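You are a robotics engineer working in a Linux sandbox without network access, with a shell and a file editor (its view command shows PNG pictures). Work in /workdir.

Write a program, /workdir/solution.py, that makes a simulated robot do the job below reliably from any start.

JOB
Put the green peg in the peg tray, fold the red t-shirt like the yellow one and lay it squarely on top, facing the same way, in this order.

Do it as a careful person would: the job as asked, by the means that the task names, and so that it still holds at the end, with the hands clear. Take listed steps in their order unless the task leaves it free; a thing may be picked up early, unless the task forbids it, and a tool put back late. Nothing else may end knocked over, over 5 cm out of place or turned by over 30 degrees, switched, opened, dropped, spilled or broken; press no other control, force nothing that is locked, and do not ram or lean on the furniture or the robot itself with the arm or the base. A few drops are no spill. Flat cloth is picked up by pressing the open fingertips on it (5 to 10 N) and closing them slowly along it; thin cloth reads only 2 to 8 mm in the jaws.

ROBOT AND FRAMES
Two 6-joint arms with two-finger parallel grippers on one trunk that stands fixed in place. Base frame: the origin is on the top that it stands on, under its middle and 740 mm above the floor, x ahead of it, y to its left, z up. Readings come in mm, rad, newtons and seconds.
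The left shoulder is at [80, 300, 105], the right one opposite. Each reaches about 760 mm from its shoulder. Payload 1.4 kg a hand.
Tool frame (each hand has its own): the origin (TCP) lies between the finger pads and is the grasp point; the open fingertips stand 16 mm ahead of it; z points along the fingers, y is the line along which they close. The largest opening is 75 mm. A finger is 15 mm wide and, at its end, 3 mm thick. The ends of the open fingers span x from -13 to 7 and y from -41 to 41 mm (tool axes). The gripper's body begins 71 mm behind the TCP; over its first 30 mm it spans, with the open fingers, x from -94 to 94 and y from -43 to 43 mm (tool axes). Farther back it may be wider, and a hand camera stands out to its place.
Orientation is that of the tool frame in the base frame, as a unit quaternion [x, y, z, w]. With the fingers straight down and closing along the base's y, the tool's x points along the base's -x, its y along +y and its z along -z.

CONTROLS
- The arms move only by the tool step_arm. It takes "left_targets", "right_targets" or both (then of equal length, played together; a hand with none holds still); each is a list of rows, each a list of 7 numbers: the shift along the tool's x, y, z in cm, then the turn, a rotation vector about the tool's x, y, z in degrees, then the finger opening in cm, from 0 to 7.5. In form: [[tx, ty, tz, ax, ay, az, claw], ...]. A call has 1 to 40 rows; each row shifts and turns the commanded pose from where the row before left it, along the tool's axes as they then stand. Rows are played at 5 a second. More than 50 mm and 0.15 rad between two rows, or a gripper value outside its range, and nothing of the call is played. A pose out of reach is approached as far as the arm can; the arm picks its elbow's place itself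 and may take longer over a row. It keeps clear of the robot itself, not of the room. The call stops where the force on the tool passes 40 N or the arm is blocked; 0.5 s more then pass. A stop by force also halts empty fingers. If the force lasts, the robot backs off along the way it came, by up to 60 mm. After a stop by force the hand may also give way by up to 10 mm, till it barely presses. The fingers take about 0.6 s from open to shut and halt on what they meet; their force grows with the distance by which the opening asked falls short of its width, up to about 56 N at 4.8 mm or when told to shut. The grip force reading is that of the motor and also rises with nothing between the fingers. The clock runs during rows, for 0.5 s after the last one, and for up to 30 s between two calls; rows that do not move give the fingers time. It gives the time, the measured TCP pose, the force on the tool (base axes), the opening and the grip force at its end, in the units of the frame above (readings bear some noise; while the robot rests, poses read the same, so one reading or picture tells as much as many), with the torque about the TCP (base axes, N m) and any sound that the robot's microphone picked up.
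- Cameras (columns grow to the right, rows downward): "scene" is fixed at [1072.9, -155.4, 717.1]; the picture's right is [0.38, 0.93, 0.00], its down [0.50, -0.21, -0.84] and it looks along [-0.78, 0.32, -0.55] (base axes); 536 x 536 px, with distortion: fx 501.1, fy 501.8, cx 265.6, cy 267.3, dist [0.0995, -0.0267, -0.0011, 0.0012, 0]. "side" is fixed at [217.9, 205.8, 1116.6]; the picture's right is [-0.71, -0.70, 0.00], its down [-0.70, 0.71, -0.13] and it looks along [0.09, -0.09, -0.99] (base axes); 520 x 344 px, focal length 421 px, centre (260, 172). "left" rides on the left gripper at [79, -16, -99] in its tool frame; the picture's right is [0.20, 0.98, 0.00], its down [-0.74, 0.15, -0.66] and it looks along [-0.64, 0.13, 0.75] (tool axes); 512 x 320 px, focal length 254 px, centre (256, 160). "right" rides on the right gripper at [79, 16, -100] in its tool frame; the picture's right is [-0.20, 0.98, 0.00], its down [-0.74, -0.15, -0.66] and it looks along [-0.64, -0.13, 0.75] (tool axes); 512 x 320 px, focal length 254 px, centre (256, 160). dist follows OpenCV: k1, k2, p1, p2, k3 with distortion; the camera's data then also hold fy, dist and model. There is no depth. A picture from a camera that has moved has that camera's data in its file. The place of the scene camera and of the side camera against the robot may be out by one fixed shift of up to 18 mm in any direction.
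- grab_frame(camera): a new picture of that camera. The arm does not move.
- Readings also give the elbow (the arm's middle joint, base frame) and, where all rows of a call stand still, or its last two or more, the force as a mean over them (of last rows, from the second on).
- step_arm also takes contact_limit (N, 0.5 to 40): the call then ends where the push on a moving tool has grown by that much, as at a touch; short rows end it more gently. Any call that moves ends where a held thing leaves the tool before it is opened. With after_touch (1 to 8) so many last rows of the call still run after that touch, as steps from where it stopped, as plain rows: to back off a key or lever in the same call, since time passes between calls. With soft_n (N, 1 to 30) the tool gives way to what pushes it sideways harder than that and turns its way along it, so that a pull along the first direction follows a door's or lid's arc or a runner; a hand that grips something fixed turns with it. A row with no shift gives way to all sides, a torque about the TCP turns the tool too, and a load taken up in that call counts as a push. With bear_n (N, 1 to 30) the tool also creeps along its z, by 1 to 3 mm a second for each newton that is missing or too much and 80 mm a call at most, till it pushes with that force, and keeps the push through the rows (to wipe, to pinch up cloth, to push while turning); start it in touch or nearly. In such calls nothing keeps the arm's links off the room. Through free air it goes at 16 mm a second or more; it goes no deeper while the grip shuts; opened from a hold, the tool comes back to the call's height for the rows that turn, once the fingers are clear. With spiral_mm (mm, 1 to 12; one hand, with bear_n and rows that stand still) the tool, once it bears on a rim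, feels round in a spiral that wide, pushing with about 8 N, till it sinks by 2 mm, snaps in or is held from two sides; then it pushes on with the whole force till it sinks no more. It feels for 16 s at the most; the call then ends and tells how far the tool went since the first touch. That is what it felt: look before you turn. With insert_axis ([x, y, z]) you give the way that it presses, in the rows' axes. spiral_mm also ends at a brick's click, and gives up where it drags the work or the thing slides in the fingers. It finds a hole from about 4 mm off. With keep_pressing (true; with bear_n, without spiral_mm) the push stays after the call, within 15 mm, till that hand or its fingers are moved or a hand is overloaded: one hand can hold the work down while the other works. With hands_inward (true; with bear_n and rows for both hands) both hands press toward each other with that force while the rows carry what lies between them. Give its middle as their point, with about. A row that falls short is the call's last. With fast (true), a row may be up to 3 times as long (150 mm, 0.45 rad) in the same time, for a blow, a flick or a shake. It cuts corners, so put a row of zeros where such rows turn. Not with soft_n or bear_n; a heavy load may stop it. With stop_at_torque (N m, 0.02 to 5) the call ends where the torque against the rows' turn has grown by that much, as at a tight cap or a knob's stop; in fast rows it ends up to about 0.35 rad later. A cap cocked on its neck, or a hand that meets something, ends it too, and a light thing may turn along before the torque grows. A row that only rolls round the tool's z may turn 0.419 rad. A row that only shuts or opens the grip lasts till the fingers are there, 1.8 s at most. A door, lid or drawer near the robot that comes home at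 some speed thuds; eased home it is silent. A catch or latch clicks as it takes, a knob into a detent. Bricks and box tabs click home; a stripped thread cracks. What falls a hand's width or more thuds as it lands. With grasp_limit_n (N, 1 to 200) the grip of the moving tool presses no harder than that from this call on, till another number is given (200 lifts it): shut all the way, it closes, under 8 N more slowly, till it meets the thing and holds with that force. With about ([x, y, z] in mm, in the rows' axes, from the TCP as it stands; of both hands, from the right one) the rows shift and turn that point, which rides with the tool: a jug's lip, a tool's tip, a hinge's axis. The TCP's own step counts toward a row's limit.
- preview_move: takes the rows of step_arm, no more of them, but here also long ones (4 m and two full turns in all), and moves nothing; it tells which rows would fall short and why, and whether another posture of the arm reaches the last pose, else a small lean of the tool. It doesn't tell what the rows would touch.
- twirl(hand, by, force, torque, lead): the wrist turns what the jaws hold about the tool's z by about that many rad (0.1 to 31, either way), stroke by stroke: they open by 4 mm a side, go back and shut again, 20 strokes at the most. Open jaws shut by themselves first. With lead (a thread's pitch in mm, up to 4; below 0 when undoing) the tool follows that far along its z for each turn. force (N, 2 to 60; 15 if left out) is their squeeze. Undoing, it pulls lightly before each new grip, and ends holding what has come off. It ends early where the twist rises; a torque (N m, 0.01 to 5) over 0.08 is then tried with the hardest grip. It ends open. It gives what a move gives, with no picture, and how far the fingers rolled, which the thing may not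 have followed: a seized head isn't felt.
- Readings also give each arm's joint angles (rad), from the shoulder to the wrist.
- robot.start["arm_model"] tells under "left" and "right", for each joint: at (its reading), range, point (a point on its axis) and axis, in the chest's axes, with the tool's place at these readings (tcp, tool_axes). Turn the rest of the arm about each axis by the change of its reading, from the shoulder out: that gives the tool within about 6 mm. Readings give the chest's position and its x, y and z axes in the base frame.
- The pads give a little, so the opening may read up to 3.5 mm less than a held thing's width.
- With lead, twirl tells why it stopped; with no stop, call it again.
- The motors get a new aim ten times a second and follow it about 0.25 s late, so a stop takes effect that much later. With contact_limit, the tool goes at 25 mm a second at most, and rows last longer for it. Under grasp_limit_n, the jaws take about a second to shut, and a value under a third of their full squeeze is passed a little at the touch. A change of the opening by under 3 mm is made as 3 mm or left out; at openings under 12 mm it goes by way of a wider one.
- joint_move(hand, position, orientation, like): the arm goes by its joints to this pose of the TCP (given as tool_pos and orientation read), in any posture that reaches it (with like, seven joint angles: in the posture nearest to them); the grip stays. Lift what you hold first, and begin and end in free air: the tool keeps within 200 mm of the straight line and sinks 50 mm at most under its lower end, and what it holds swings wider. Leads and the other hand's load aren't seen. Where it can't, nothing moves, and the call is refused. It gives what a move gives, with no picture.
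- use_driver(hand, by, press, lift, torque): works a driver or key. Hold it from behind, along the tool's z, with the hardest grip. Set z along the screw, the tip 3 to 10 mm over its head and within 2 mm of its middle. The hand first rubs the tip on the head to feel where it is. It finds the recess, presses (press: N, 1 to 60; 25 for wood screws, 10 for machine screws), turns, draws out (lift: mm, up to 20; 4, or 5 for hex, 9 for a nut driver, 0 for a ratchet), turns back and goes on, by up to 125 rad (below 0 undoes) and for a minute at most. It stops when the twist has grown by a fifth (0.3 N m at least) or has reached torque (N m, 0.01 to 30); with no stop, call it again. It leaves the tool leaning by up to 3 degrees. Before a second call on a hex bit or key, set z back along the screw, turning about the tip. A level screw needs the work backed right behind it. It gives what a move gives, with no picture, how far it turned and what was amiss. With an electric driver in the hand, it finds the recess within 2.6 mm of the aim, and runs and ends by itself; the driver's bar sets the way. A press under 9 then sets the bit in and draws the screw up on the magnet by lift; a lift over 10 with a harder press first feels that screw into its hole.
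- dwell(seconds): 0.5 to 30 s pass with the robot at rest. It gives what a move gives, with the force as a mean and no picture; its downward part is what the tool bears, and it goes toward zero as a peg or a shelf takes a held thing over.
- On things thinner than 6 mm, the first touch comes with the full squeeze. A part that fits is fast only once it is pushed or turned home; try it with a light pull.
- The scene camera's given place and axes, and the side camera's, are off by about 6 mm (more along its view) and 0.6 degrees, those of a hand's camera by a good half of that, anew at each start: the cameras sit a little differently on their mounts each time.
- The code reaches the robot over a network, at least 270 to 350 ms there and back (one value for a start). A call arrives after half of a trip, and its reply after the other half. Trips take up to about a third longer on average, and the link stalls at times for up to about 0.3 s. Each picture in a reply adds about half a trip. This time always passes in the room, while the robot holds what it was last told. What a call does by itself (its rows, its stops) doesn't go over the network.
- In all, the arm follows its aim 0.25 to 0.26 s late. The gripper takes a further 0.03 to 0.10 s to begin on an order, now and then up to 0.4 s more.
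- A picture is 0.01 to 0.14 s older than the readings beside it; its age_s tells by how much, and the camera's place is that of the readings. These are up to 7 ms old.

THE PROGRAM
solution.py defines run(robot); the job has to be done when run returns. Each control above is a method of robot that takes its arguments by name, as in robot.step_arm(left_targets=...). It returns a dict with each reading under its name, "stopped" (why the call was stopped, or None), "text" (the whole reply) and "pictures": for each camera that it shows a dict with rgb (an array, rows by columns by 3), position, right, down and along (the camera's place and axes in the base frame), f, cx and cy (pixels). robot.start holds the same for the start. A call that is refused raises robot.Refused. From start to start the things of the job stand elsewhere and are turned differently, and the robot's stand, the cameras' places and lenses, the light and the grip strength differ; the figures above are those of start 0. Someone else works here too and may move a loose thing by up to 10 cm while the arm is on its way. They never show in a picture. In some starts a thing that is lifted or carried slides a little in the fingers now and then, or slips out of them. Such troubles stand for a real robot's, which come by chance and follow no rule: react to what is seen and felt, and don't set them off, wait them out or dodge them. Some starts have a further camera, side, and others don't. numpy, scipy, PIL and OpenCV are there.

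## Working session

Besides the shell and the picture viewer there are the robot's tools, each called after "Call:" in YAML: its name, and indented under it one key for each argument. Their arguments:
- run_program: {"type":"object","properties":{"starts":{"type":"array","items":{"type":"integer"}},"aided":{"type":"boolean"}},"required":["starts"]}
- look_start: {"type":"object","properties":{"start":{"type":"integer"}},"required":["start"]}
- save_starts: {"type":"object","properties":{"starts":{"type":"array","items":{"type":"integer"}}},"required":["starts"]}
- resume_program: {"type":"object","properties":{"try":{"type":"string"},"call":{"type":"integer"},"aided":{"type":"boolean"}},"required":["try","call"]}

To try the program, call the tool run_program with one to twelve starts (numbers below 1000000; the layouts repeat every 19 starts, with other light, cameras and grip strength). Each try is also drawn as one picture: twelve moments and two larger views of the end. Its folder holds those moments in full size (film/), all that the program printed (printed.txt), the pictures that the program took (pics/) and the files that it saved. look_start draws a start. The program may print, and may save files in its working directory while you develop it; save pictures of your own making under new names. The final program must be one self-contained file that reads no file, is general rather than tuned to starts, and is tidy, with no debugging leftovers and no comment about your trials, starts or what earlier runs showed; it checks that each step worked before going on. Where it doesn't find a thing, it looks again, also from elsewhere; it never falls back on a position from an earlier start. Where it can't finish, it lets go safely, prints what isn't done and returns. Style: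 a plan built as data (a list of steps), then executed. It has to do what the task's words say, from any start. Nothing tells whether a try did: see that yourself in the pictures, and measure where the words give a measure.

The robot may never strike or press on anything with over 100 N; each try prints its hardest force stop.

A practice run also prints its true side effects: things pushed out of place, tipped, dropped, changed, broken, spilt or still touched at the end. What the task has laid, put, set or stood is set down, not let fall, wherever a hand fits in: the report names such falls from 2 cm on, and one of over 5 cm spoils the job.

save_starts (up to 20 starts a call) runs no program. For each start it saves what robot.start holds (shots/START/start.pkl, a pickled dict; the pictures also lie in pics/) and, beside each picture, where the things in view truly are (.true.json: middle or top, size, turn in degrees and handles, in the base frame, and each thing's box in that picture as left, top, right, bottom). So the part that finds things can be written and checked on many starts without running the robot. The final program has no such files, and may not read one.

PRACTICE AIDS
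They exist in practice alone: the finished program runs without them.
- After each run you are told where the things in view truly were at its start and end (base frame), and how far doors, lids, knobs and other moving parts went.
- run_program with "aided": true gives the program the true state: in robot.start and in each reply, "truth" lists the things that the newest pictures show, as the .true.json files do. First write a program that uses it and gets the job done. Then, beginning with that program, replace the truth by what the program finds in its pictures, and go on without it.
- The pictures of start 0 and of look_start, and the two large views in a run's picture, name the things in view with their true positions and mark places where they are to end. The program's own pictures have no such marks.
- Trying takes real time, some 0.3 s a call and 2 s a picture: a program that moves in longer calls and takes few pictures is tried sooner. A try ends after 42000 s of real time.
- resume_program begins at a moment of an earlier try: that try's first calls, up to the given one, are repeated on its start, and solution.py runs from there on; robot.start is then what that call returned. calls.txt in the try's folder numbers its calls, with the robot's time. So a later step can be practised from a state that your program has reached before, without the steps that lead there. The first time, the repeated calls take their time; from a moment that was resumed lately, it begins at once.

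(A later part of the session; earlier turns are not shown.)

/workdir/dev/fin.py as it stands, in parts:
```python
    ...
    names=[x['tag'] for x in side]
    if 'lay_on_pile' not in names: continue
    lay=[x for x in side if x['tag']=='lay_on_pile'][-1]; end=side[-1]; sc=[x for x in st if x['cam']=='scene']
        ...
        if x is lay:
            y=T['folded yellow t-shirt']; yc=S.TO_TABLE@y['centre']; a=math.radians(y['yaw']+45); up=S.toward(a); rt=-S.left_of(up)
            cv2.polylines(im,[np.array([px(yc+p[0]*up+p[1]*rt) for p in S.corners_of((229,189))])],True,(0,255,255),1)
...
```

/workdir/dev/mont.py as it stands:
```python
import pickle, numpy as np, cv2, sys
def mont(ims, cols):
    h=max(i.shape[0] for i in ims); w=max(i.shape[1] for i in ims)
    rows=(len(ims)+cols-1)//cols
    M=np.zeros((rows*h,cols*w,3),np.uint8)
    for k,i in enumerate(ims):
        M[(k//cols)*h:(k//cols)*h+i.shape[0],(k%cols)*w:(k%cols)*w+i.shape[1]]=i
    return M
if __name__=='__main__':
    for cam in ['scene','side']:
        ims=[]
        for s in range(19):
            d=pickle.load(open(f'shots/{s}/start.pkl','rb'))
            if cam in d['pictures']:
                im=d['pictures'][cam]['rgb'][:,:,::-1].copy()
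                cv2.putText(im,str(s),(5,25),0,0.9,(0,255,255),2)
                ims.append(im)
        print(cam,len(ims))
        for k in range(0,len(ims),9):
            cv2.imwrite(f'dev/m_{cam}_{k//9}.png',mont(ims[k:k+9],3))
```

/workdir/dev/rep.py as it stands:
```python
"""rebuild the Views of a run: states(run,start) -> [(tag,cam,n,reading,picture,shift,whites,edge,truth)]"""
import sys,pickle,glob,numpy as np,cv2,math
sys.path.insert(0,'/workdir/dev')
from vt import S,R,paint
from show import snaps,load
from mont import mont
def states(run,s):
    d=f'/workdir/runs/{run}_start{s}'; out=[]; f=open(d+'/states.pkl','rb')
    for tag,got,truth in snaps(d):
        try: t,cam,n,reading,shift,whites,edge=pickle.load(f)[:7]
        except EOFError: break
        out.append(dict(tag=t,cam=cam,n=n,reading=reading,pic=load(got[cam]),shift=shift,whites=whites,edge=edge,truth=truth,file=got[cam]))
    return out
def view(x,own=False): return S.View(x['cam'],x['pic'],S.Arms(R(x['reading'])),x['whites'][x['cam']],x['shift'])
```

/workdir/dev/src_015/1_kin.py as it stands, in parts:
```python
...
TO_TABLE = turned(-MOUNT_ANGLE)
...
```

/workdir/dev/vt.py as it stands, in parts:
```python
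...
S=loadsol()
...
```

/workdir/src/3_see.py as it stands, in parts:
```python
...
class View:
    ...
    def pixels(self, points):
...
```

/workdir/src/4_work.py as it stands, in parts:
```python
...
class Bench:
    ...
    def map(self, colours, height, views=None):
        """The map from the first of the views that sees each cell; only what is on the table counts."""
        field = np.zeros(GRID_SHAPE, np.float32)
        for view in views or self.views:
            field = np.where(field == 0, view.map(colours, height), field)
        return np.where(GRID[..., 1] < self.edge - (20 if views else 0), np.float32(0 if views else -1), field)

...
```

View /workdir/dev/o.png

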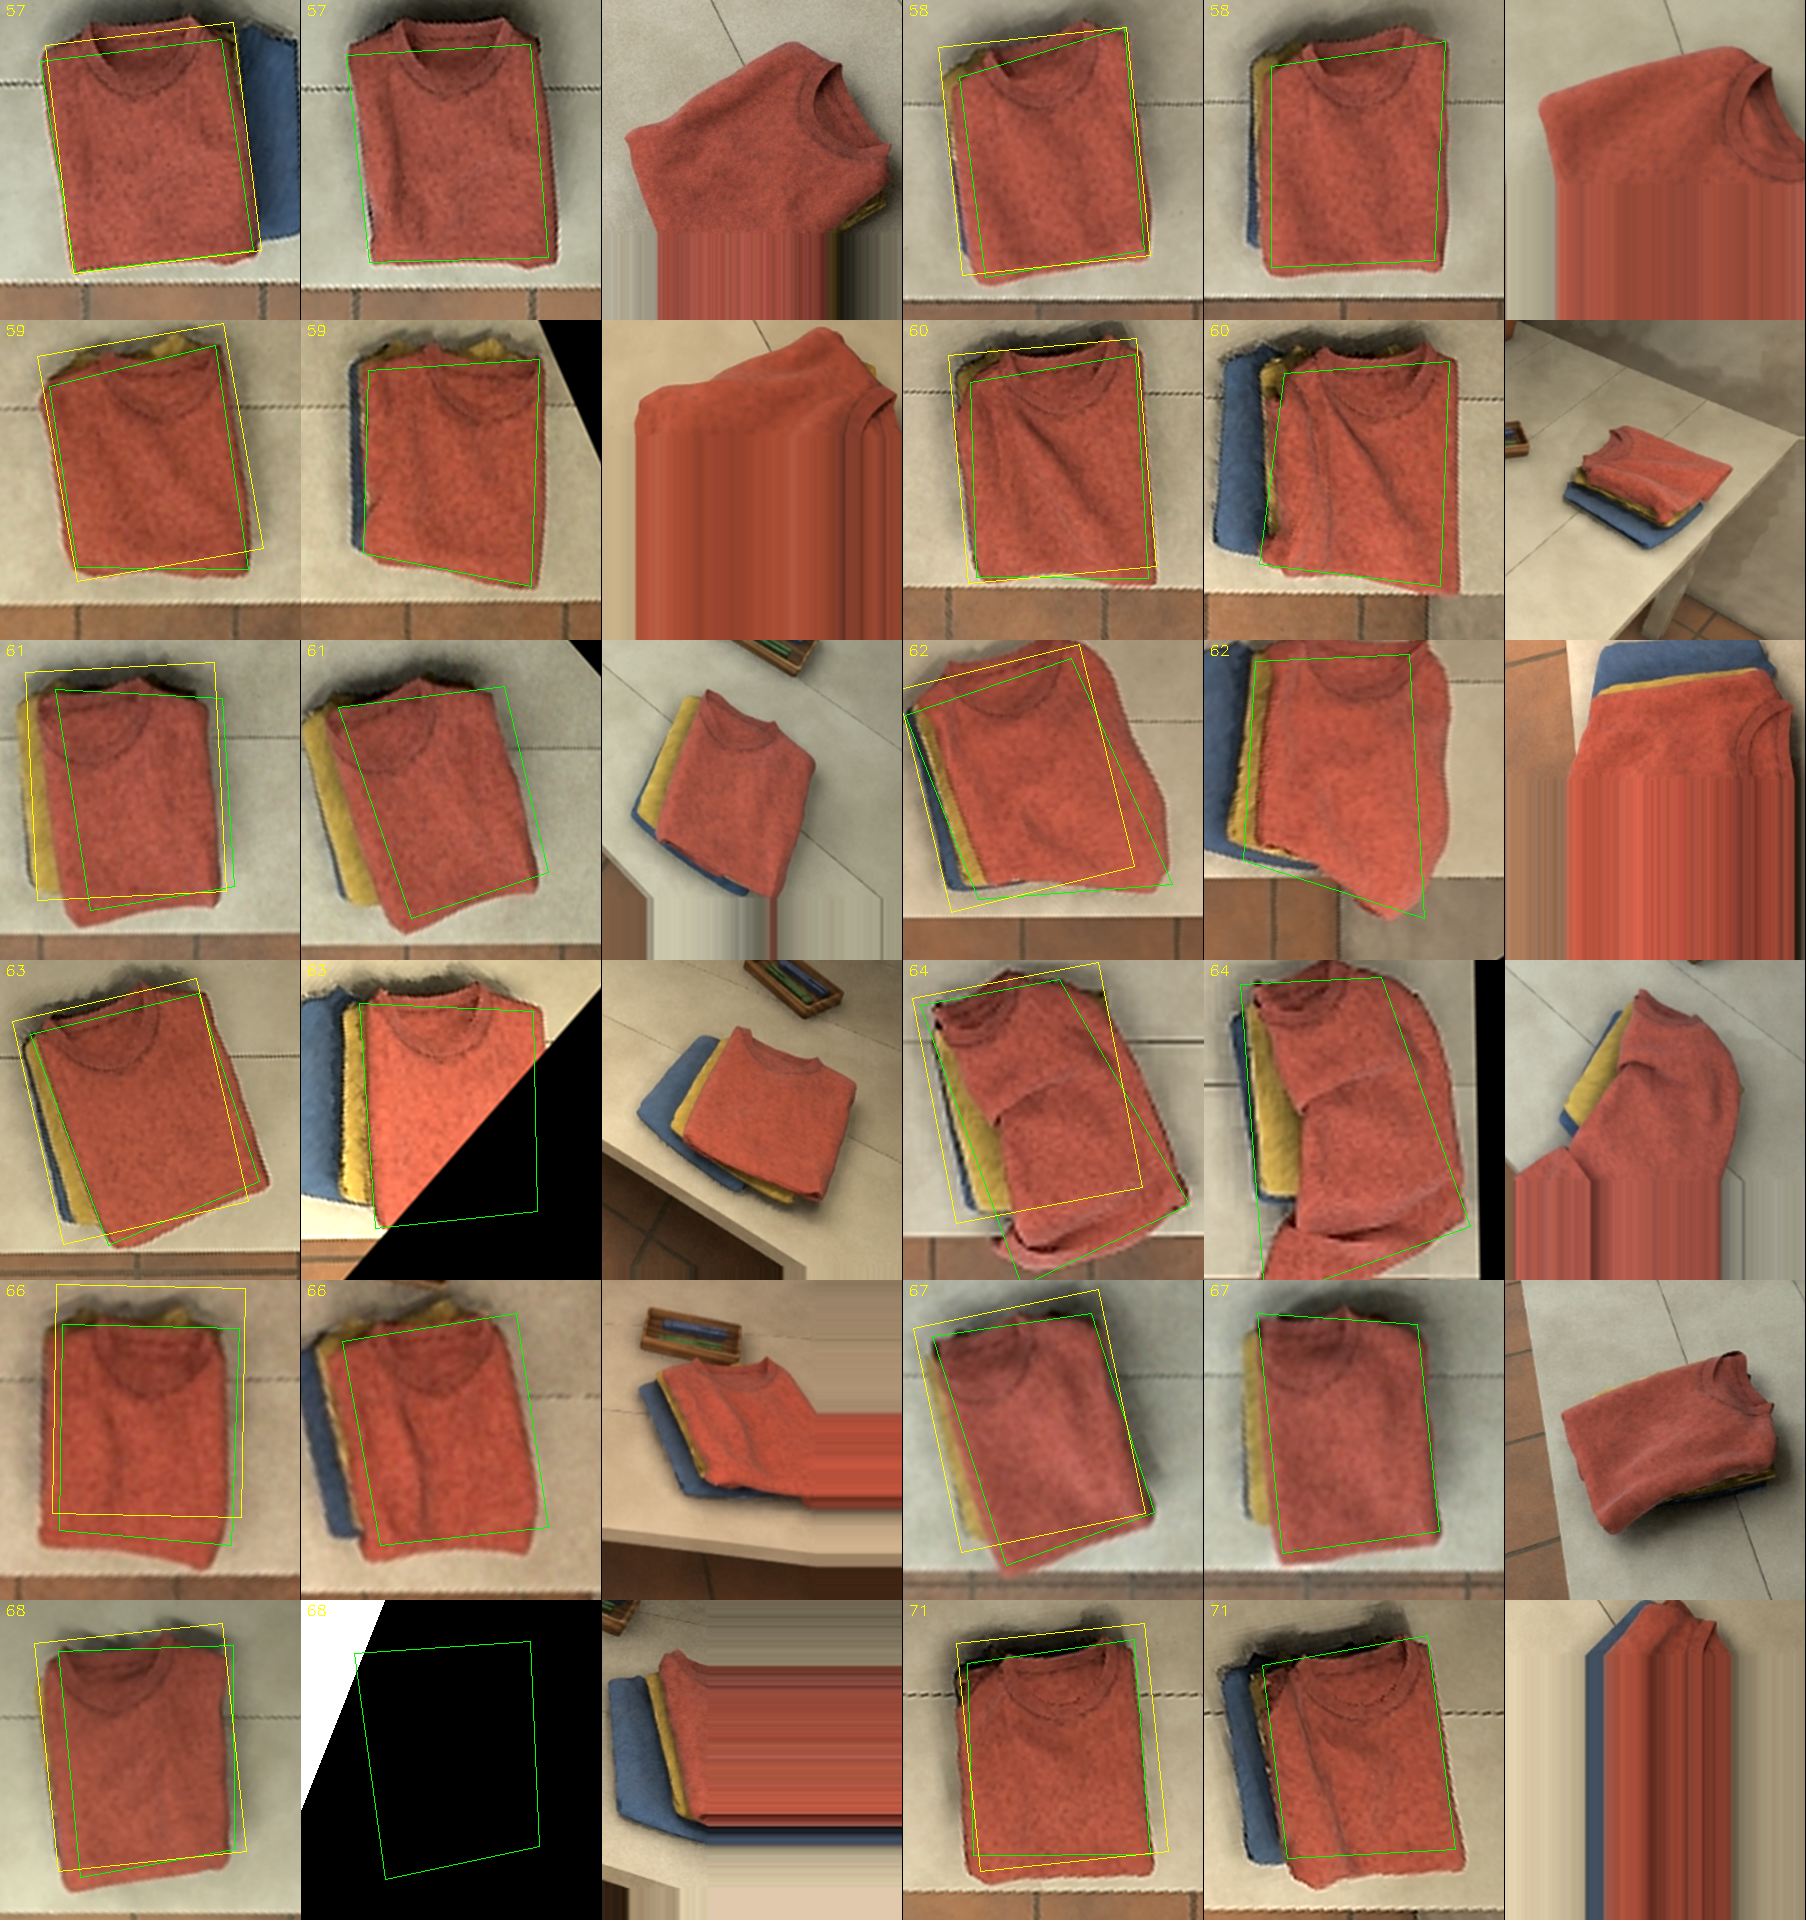

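```bash
cd /workdir; for s in 57 60 62 63 66 68 71; do echo "--- $s"; awk '/== return_pile/{p=1} p' runs/016_start$s/log.txt | grep "left at" | grep -v "tilt 4[567]" | sed 's/jerr \[[^]]*\]//' | cut -c10-120; done; for s in 57 59 60 62 66 71 58 61 63 67 68; do echo "--- $s $(awk '/== lay_on/{p=1} /== return_pile/{p=0} p' runs/016_start$s/log.txt | grep miss | sed 's/ *miss \([lr]\)[a-z]* \[[^]]*\] -> /\1/' | tr '\n' ' ')"; done
```

```text
--- 57
 at [ 288.3 -207.6   44.6] err [-2.8  0.7 -0.4]  tilt 29 open 70.7 F [ 0.1 -1.5  1.8]
 at [ 289.2 -209.7   -0.7] err [ 4.3 -5.9 13. ]  tilt 28 open 70.7 F [-1.4 -0.9  8.1]
 at [ 440.2 -212.4    0.1] err [-4.9  0.1 -6.2]  tilt 27 open 70.7 F [-4.7  2.1  0.8]
 at [ 446.3 -214.5  131.4] err [ 1.3 -2.   1.4]  tilt 29 open 70.7 F [-0.5  0.2 -1.7]
 at [ 394.2 -248.1   44.5] err [-3.9  0.6 -0.5]  tilt 28 open 70.7 F [ 1.  -1.7  2. ]
 at [ 398.2 -249.3    3.3] err [ 5.3 -6.8 16.2]  tilt 29 open 70.5 F [-1.4  0.2  6.7]
 at [ 542.6 -234.4   19.3] err [-12.1  -5.3   9. ]  tilt 27 open 70.7 F [-8.4 -0.4  0.8]
 at [ 557.4 -232.9  133.4] err [ 2.7 -3.7  3.4]  tilt 37 open 70.7 F [ 0.8  0.7 -1.5]
--- 60
 at [ 273.2 -167.9   44.6] err [-1.8  3.6 -0.4]  tilt 29 open 69.6 F [0.7 0.1 1.6]
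 at [ 272.5 -173.1    5. ] err [ 3.7 -4.8 17.2]  tilt 29 open 72.2 F [-1.   0.  10.4]
 at [ 497.7 -171.1   13.2] err [-4.3 -2.1  1.2]  tilt 29 open 72.5 F [-6.4  1.2  3.5]
 at [ 500.8 -172.7  128.1] err [-1.2 -3.7 -1.9]  tilt 29 open 72.5 F [ 0.4 -1.2 -1.8]
 at [ 464.8 -185.1   46.2] err [-0.6  2.2  1.2]  tilt 29 open 72.5 F [ 0.8 -0.3  2.3]
 at [ 464.5 -188.4    3.8] err [ 6.3 -8.7 16.1]  tilt 29 open 72.2 F [-0.3  0.4  7.8]
 at [ 674.5 -179.5   24.3] err [-9.7 -7.3 13.5]  tilt 28 open 72.2 F [-10.4  -3.1   1.7]
 at [ 688.  -171.   132.6] err [3.8 1.1 2.6]  tilt 40 open 72.5 F [-1.   0.7 -0.3]
 at [476.8 307.7 243.4] err [-0.6  1.4 10.4]  tilt 48 open 72.5 F [ 0.5 -0.2  3.1]
--- 62
 at [ 293.  -169.9   44.7] err [ 3.6 -0.2 -0.3]  tilt 30 open 72.3 F [ 0.3 -0.9  2.1]
 at [ 287.9 -172.    -1.3] err [ 4.9 -5.  10.9]  tilt 28 open 71.9 F [-0.7  0.5  6.5]
 at [ 526.  -158.2   15.2] err [-2.3 -5.7  9.6]  tilt 30 open 71.9 F [-5.9 -0.8  4.8]
 at [ 528.9 -162.2  135.3] err [ 0.7 -9.8  5.3]  tilt 30 open 72.3 F [-0.6 -0.5 -0.9]
--- 63
 at [ 278.8 -166.3   46.2] err [-0.2  1.7  1.2]  tilt 29 open 69.5 F [ 1.4 -0.3  2.5]
 at [ 277.  -168.1    4. ] err [ 4.1 -3.4 16.1]  tilt 29 open 69.5 F [ 0.5 -2.7 10.2]
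 at [ 502.4 -170.1    8.2] err [-3.6 -2.1 -2.9]  tilt 28 open 69.5 F [-6.4  1.8  0. ]
 at [ 505.3 -171.6  135.2] err [-0.7 -3.6  5.2]  tilt 29 open 69.5 F [ 0.  -0.4 -0.4]
 at [ 483.6 -172.9   43.6] err [-1.5  2.5 -1.4]  tilt 29 open 69.5 F [ 0.7 -0.1  1.5]
 at [ 483.9 -177.2    4.3] err [ 6.8 -9.9 16.9]  tilt 29 open 72.2 F [0.6 0.4 6.5]
 at [ 678.1 -173.3   25.3] err [-10.  -3.  14.]  tilt 28 open 72.3 F [-10.8  -2.5   1.5]
 at [ 692.8 -172.2  137.8] err [ 4.7 -2.   7.8]  tilt 40 open 72.4 F [-1.5 -0.3 -2.1]
 at [477.4 307.6 241.9] err [-0.   1.3  8.9]  tilt 48 open 72.4 F [ 0.5 -0.1  3.6]
--- 66
 at [ 301.4 -219.1   45.9] err [-1.7  2.2  0.9]  tilt 29 open 71.0 F [ 1.  -1.9  1.5]
 at [ 300.6 -224.6    4.7] err [ 3.7 -8.1 19. ]  tilt 28 open 70.8 F [-1.4 -0.1  9.4]
 at [ 483.6 -232.2   19.3] err [-8.5 -4.4  7.6]  tilt 29 open 71.0 F [-9.4 -0.1  5.2]
 at [ 491.4 -233.3  127.5] err [-0.6 -5.4 -2.5]  tilt 29 open 71.0 F [ 0.3 -0.9 -0.8]
 at [ 447.1 -288.2   39.3] err [-0.  -2.6 -5.7]  tilt 30 open 71.0 F [-7.2  5.6 -1.9]
 at [ 442.  -284.4    9.3] err [ 0.5 -4.6 24.8]  tilt 28 open 70.8 F [ 0.4 -1.   9.2]
 at [ 630.1 -265.    36.8] err [ -7.2 -13.3  20.5]  tilt 41 open 71.0 F [-8.5  0.7  2.6]
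 at [ 639.1 -254.2  127.8] err [ 1.7 -2.4 -2.2]  tilt 54 open 71.0 F [ 9.4 -3.6  2.8]
--- 68
 at [ 287.1 -173.1   43.1] err [ 2.1  3.6 -1.9]  tilt 30 open 72.1 F [ 0.2 -0.9  1.6]
 at [ 283.1 -177.     4.7] err [ 4.3 -3.7 17.2]  tilt 29 open 72.0 F [-2.6 -1.2 11.5]
 at [ 507.9 -178.    10. ] err [-3.1 -2.5 -1.8]  tilt 28 open 72.1 F [-6.7  2.5  0.3]
 at [ 509.2 -177.2  135.1] err [-1.8 -1.7  5.1]  tilt 30 open 72.1 F [-0.6 -1.1 -1.7]
 at [ 472.7 -179.3   43.6] err [-4.4  1.9 -1.4]  tilt 29 open 72.1 F [ 2.2 -0.8  1. ]
 at [ 472.3 -182.4    5.3] err [ 2.8 -9.3 17.9]  tilt 28 open 72.0 F [ 1.4 -1.5 10.6]
 at [ 685.8 -183.3   28.5] err [-6.2 -7.2 16.2]  tilt 29 open 72.1 F [-10.   -2.6   1.6]
 at [ 692.4 -178.   129.1] err [ 0.4 -1.9 -0.9]  tilt 42 open 72.1 F [10.2 -0.5  4.6]
 at [ 598.5 -237.7   60.8] err [ 3.3 -8.3 15.8]  tilt 34 open 72.1 F [-1.1 -0.5  3.2]
 at [ 593.  -230.7    4.8] err [ 6.3 -7.2 22.4]  tilt 28 open 72.0 F [ 7.5 -3.1 13.6]
 at [ 695.6 -216.8   30.3] err [ -1.1 -13.4  18.6]  tilt 42 open 72.1 F [-10.2  -1.2   2.2]
 at [ 697.1 -202.2  118.9] err [  0.5   1.3 -11.1]  tilt 53 open 72.1 F [-0.2  0.3 -0.9]
--- 71
 at [ 285.8 -237.4   42.6] err [ 0.6  2.2 -2.4]  tilt 29 open 69.5 F [ 2.1 -0.1  1. ]
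 at [ 284.4 -239.3    7.8] err [ 5.4 -3.2 22.8]  tilt 29 open 72.0 F [-1.2 -1.4  9.9]
 at [ 467.  -229.5    7.3] err [-5.2 -0.5 -7.5]  tilt 27 open 72.4 F [-3.7 -0.4  1.3]
 at [ 471.3 -231.2  127.6] err [-0.9 -2.2 -2.4]  tilt 29 open 72.4 F [-1.  -0.5 -0.6]
 at [ 423.2 -250.7   42.2] err [-4.9  0.3 -2.8]  tilt 27 open 72.4 F [ 0.4 -0.7  3.4]
 at [ 426.5 -250.5    6.5] err [ 4.1 -6.1 20.1]  tilt 28 open 72.4 F [ 1.7 -2.  10.9]
 at [ 599.8 -233.7   26.2] err [-14.9  -6.4  12.8]  tilt 27 open 72.4 F [-11.1  -1.2   2.5]
 at [ 614.6 -229.2  123.8] err [-0.1 -1.9 -6.2]  tilt 43 open 72.4 F [ 1.4 -0.3 -0.7]
 at [ 531.4 -253.1   44.9] err [ 3.1  2.9 -0.1]  tilt 30 open 72.4 F [-8.4  3.9 -2.1]
 at [ 525.4 -257.4    4.9] err [ 4.2 -7.6 21.3]  tilt 28 open 72.0 F [-0.1 -0.4 10.8]
 at [ 610.9 -242.5   15.1] err [-5.3 -6.5  3.1]  tilt 33 open 72.4 F [-4.9  1.1 -0.6]
 at [ 620.7 -241.4  138.5] err [ 4.5 -5.5  8.5]  tilt 51 open 72.4 F [ 8.  -2.9  3.5]
--- 57 r[4.2 2.  0. ] l[-1.8 -0.5  0. ] r[16.8  8.2  0. ] l[-6.3 -3.7  0. ] 
--- 59 r[ 5.3 -4.3  0. ] l[0. 0. 0.] r[-3. -2.  0.] l[ 0.7 -1.9  0. ] 
--- 60 r[-2.4 -2.9  0. ] l[5.8 2.4 0. ] r[ 2.7 -7.4  0. ] l[ 5.8 -6.   0. ] 
--- 62 r[-5.3 -4.9  0. ] l[-13.5  -8.7   0. ] r[-10.4 -28.    0. ] l[ -7.1 -11.9   0. ] 
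--- 66 r[12.  6.  0.] l[11.9  4.1  0. ] r[35.5 28.2  0. ] l[7.9 4.  0. ] 
--- 71 r[ 0.4 -0.9  0. ] l[5.4 1.3 0. ] r[3.3 6.8 0. ] l[ 0.3 12.2  0. ] 
--- 58 r[ 5.1 -9.3  0. ] l[-1.9  1.6  0. ] r[-4.7  3.7  0. ] l[ 1.7 -1.9  0. ] 
--- 61 r[14.1 -2.   0. ] l[19.8  0.9  0. ] r[16.7 -0.8  0. ] l[  8.6 -14.    0. ] 
--- 63 r[-5.5 -7.1  0. ] l[-7.9 -2.3  0. ] r[-14.4  -8.6   0. ] l[-3.8 -9.8  0. ] 
--- 67 r[12.6 -1.6  0. ] l[-0.1 -1.7  0. ] r[7.5 9.6 0. ] l[3.1 2.6 0. ] 
--- 68 r[ 4.8 -4.7  0. ] l[11.9  2.2  0. ] r[0.2 5.3 0. ] l[ 7.9 -3.2  0. ] 
```

```bash
cd /workdir; cat > dev/t5.py <<'EOF'
"""scene/side pictures taken during the lay"""
import sys; sys.path.insert(0,'/workdir/dev')
from rep import *
run=sys.argv[1]; ims=[]
for s in sys.argv[2:]:
    st=[x for x in states(run,s) if x['tag']=='lay_on_pile' and x['cam'] in('scene','side')]
    c=S.TO_TABLE@st[-1]['truth']['folded yellow t-shirt']['centre']
    for x in st[:5]:
        v=view(x); p=v.pixels((c+(70*S.UP if x['cam']=='scene' else 0))[None])[0]; n=300 if x['cam']=='scene' else 170
        im=cv2.getRectSubPix(cv2.copyMakeBorder(v.picture['rgb'][:,:,::-1].copy(),300,300,300,300,0),(n,n),tuple(map(float,p+300))); im=cv2.resize(im,(300,300),interpolation=cv2.INTER_CUBIC)
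        im=np.uint8(np.clip(im*(170/max(40,np.percentile(v.picture['rgb'],85))),0,255)); cv2.putText(im,s,(5,15),0,0.5,(0,255,255),1); ims.append(im)
cv2.imwrite('/workdir/dev/o.png',mont(ims,5))
EOF
python3 dev/t5.py 016 60 62 66 61 63 68
```

```text
(no output)
```

View /workdir/dev/o.png

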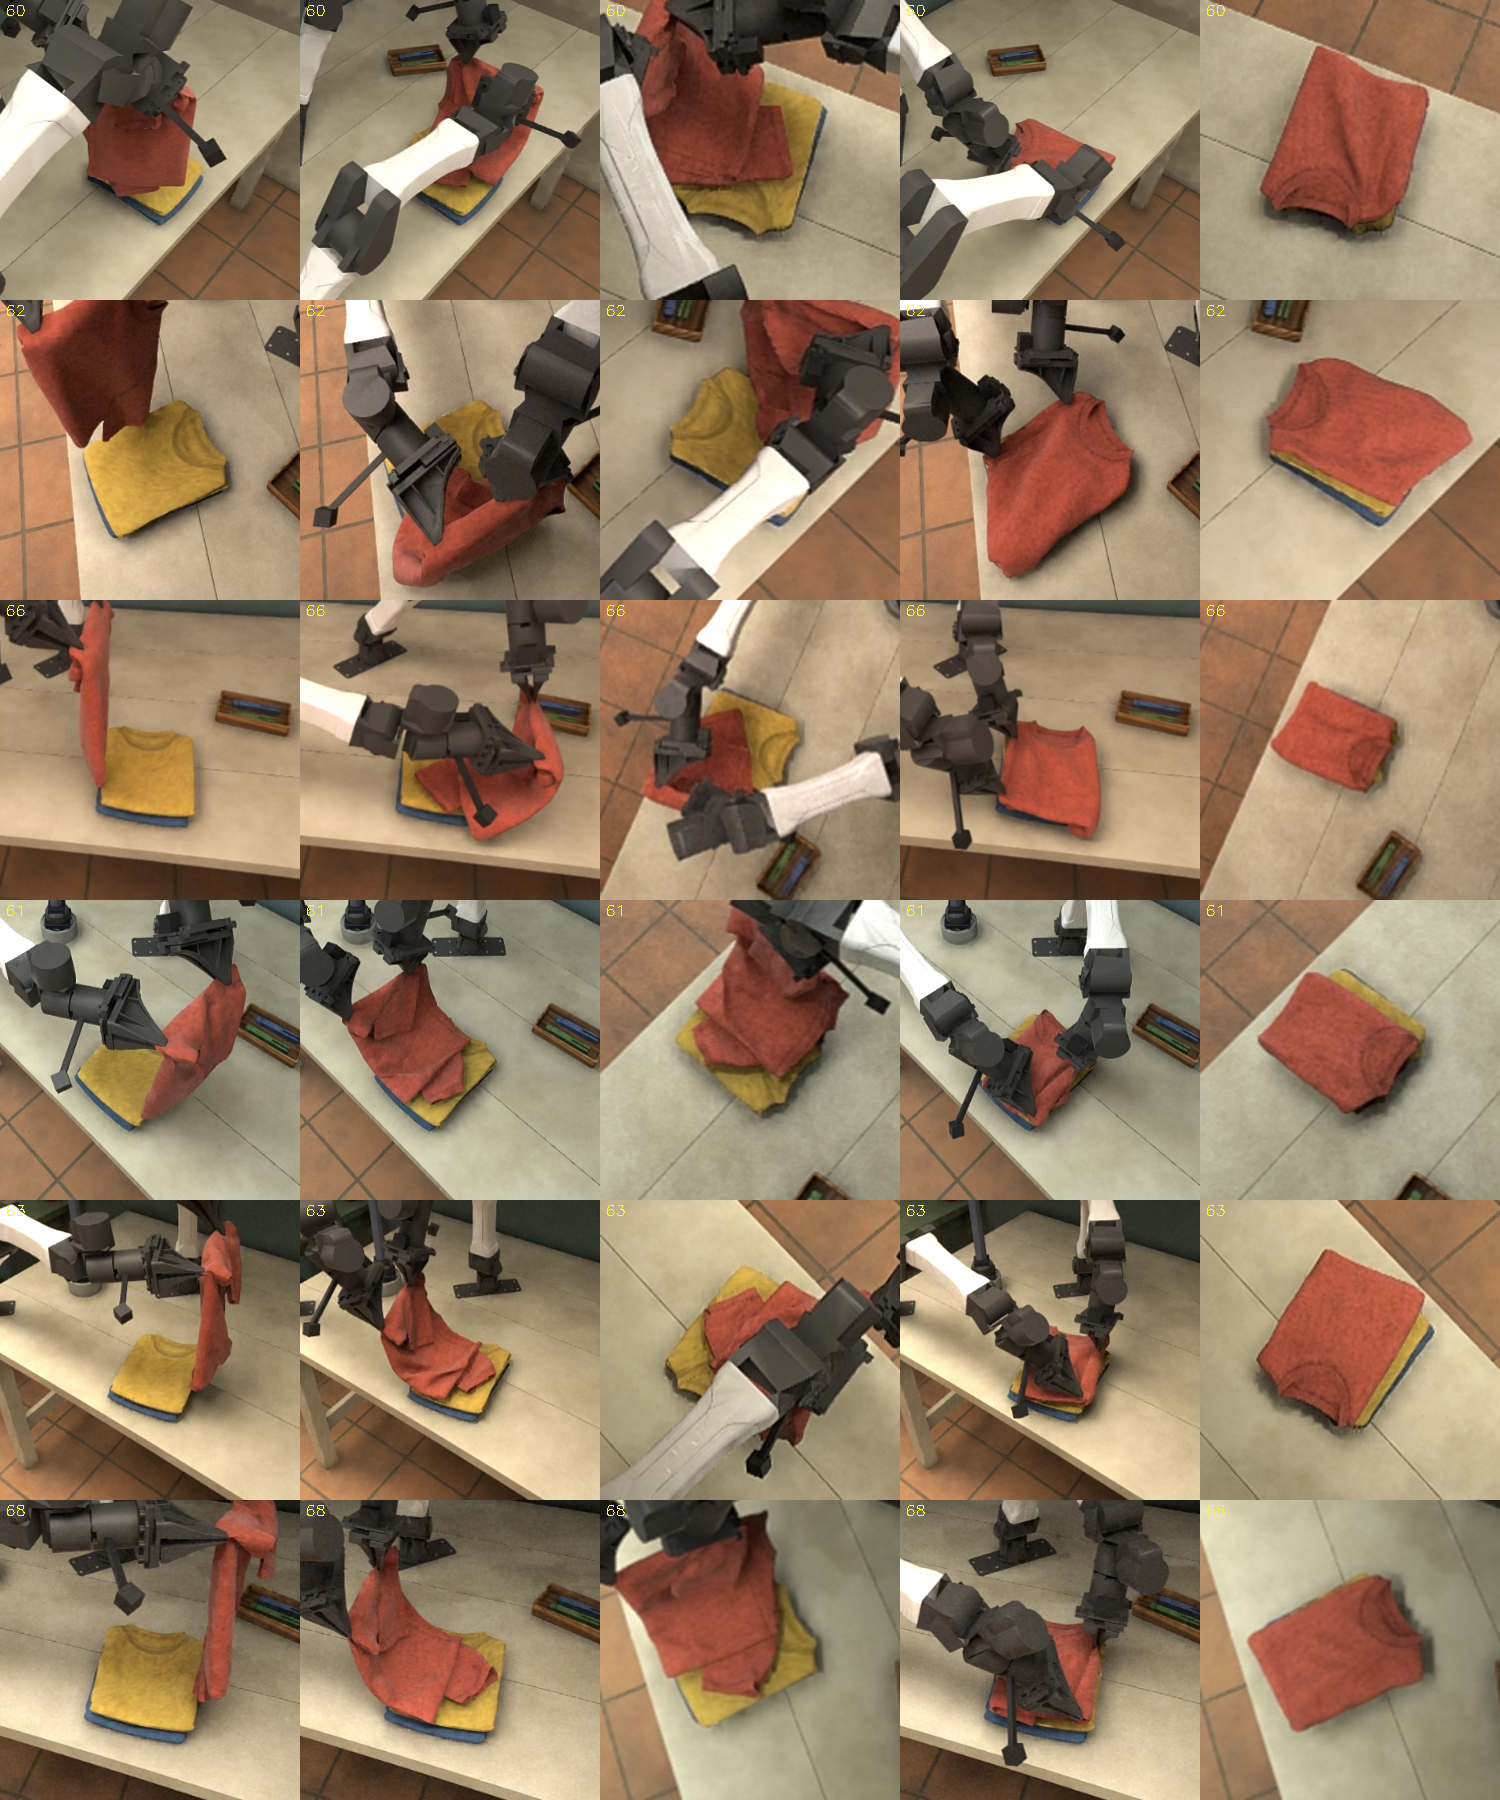

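```bash
cd /workdir; ls; ls src dev runs | head -150; wc -l src/*.py
```

```text
dev
pics
runs
shots
solution.py
src
start0
dev:
balls.pkl
base.py
chk1.py
col.pkl
col.py
e1.py
e2.py
e3.py
e4.py
ed.py
fake.py
fake2.py
fin.py
fit2.py
fit3.py
fit4.py
fitcol.py
fitj.py
kin.py
last.py
m_scene_0.png
m_scene_1.png
m_scene_2.png
m_side_0.png
m_side_1.png
m_side_2.png
mk.sh
mont.py
mot0.py
o.png
o1.png
o2.png
o5.png
opt0.py
ortho.py
pinchstats.py
r10.py
r11.py
r12.py
r13.py
r14.py
r15.py
r16.py
rep.py
show.py
src_011
src_012
src_013
src_014
src_015
t1.py
t2.py
t3.py
t4.py
t5.py
tips.py
tr.py
tr2.py
vt.py

runs:
002_start0
003_start0
003_start10
003_start3
003_start5
004_start0
004_start1
004_start10
004_start12
004_start13
004_start15
004_start16
004_start3
004_start4
004_start9
005_start0
005_start1
005_start10
005_start12
005_start13
005_start14
005_start16
005_start3
005_start9
006_start18
006_start2
006_start6
009_start0
009_start11
009_start12
009_start14
009_start2
009_start3
009_start4
009_start5
009_start6
009_start7
009_start8
009_start9
010_start0
010_start10
010_start12
010_start13
010_start15
010_start2
010_start3
010_start4
010_start5
010_start6
010_start8
010_start9
011_start0
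011_start1
011_start10
011_start12
011_start13
011_start14
011_start16
011_start18
011_start2
011_start4
011_start5
011_start9
012_start0
012_start1
012_start12
012_start13
012_start15
012_start16
012_start2
012_start4
012_start5
012_start7
012_start8
012_start9
013_start0
013_start1
013_start11
013_start12
013_start14
013_start2
013_start3
013_start4
013_start5
013_start7
013_start8
013_start9
  192 src/1_kin.py
  162 src/2_arms.py
  212 src/3_see.py
  184 src/4_work.py
  256 src/5_job.py
   82 src/dbg.py
 1088 total
```

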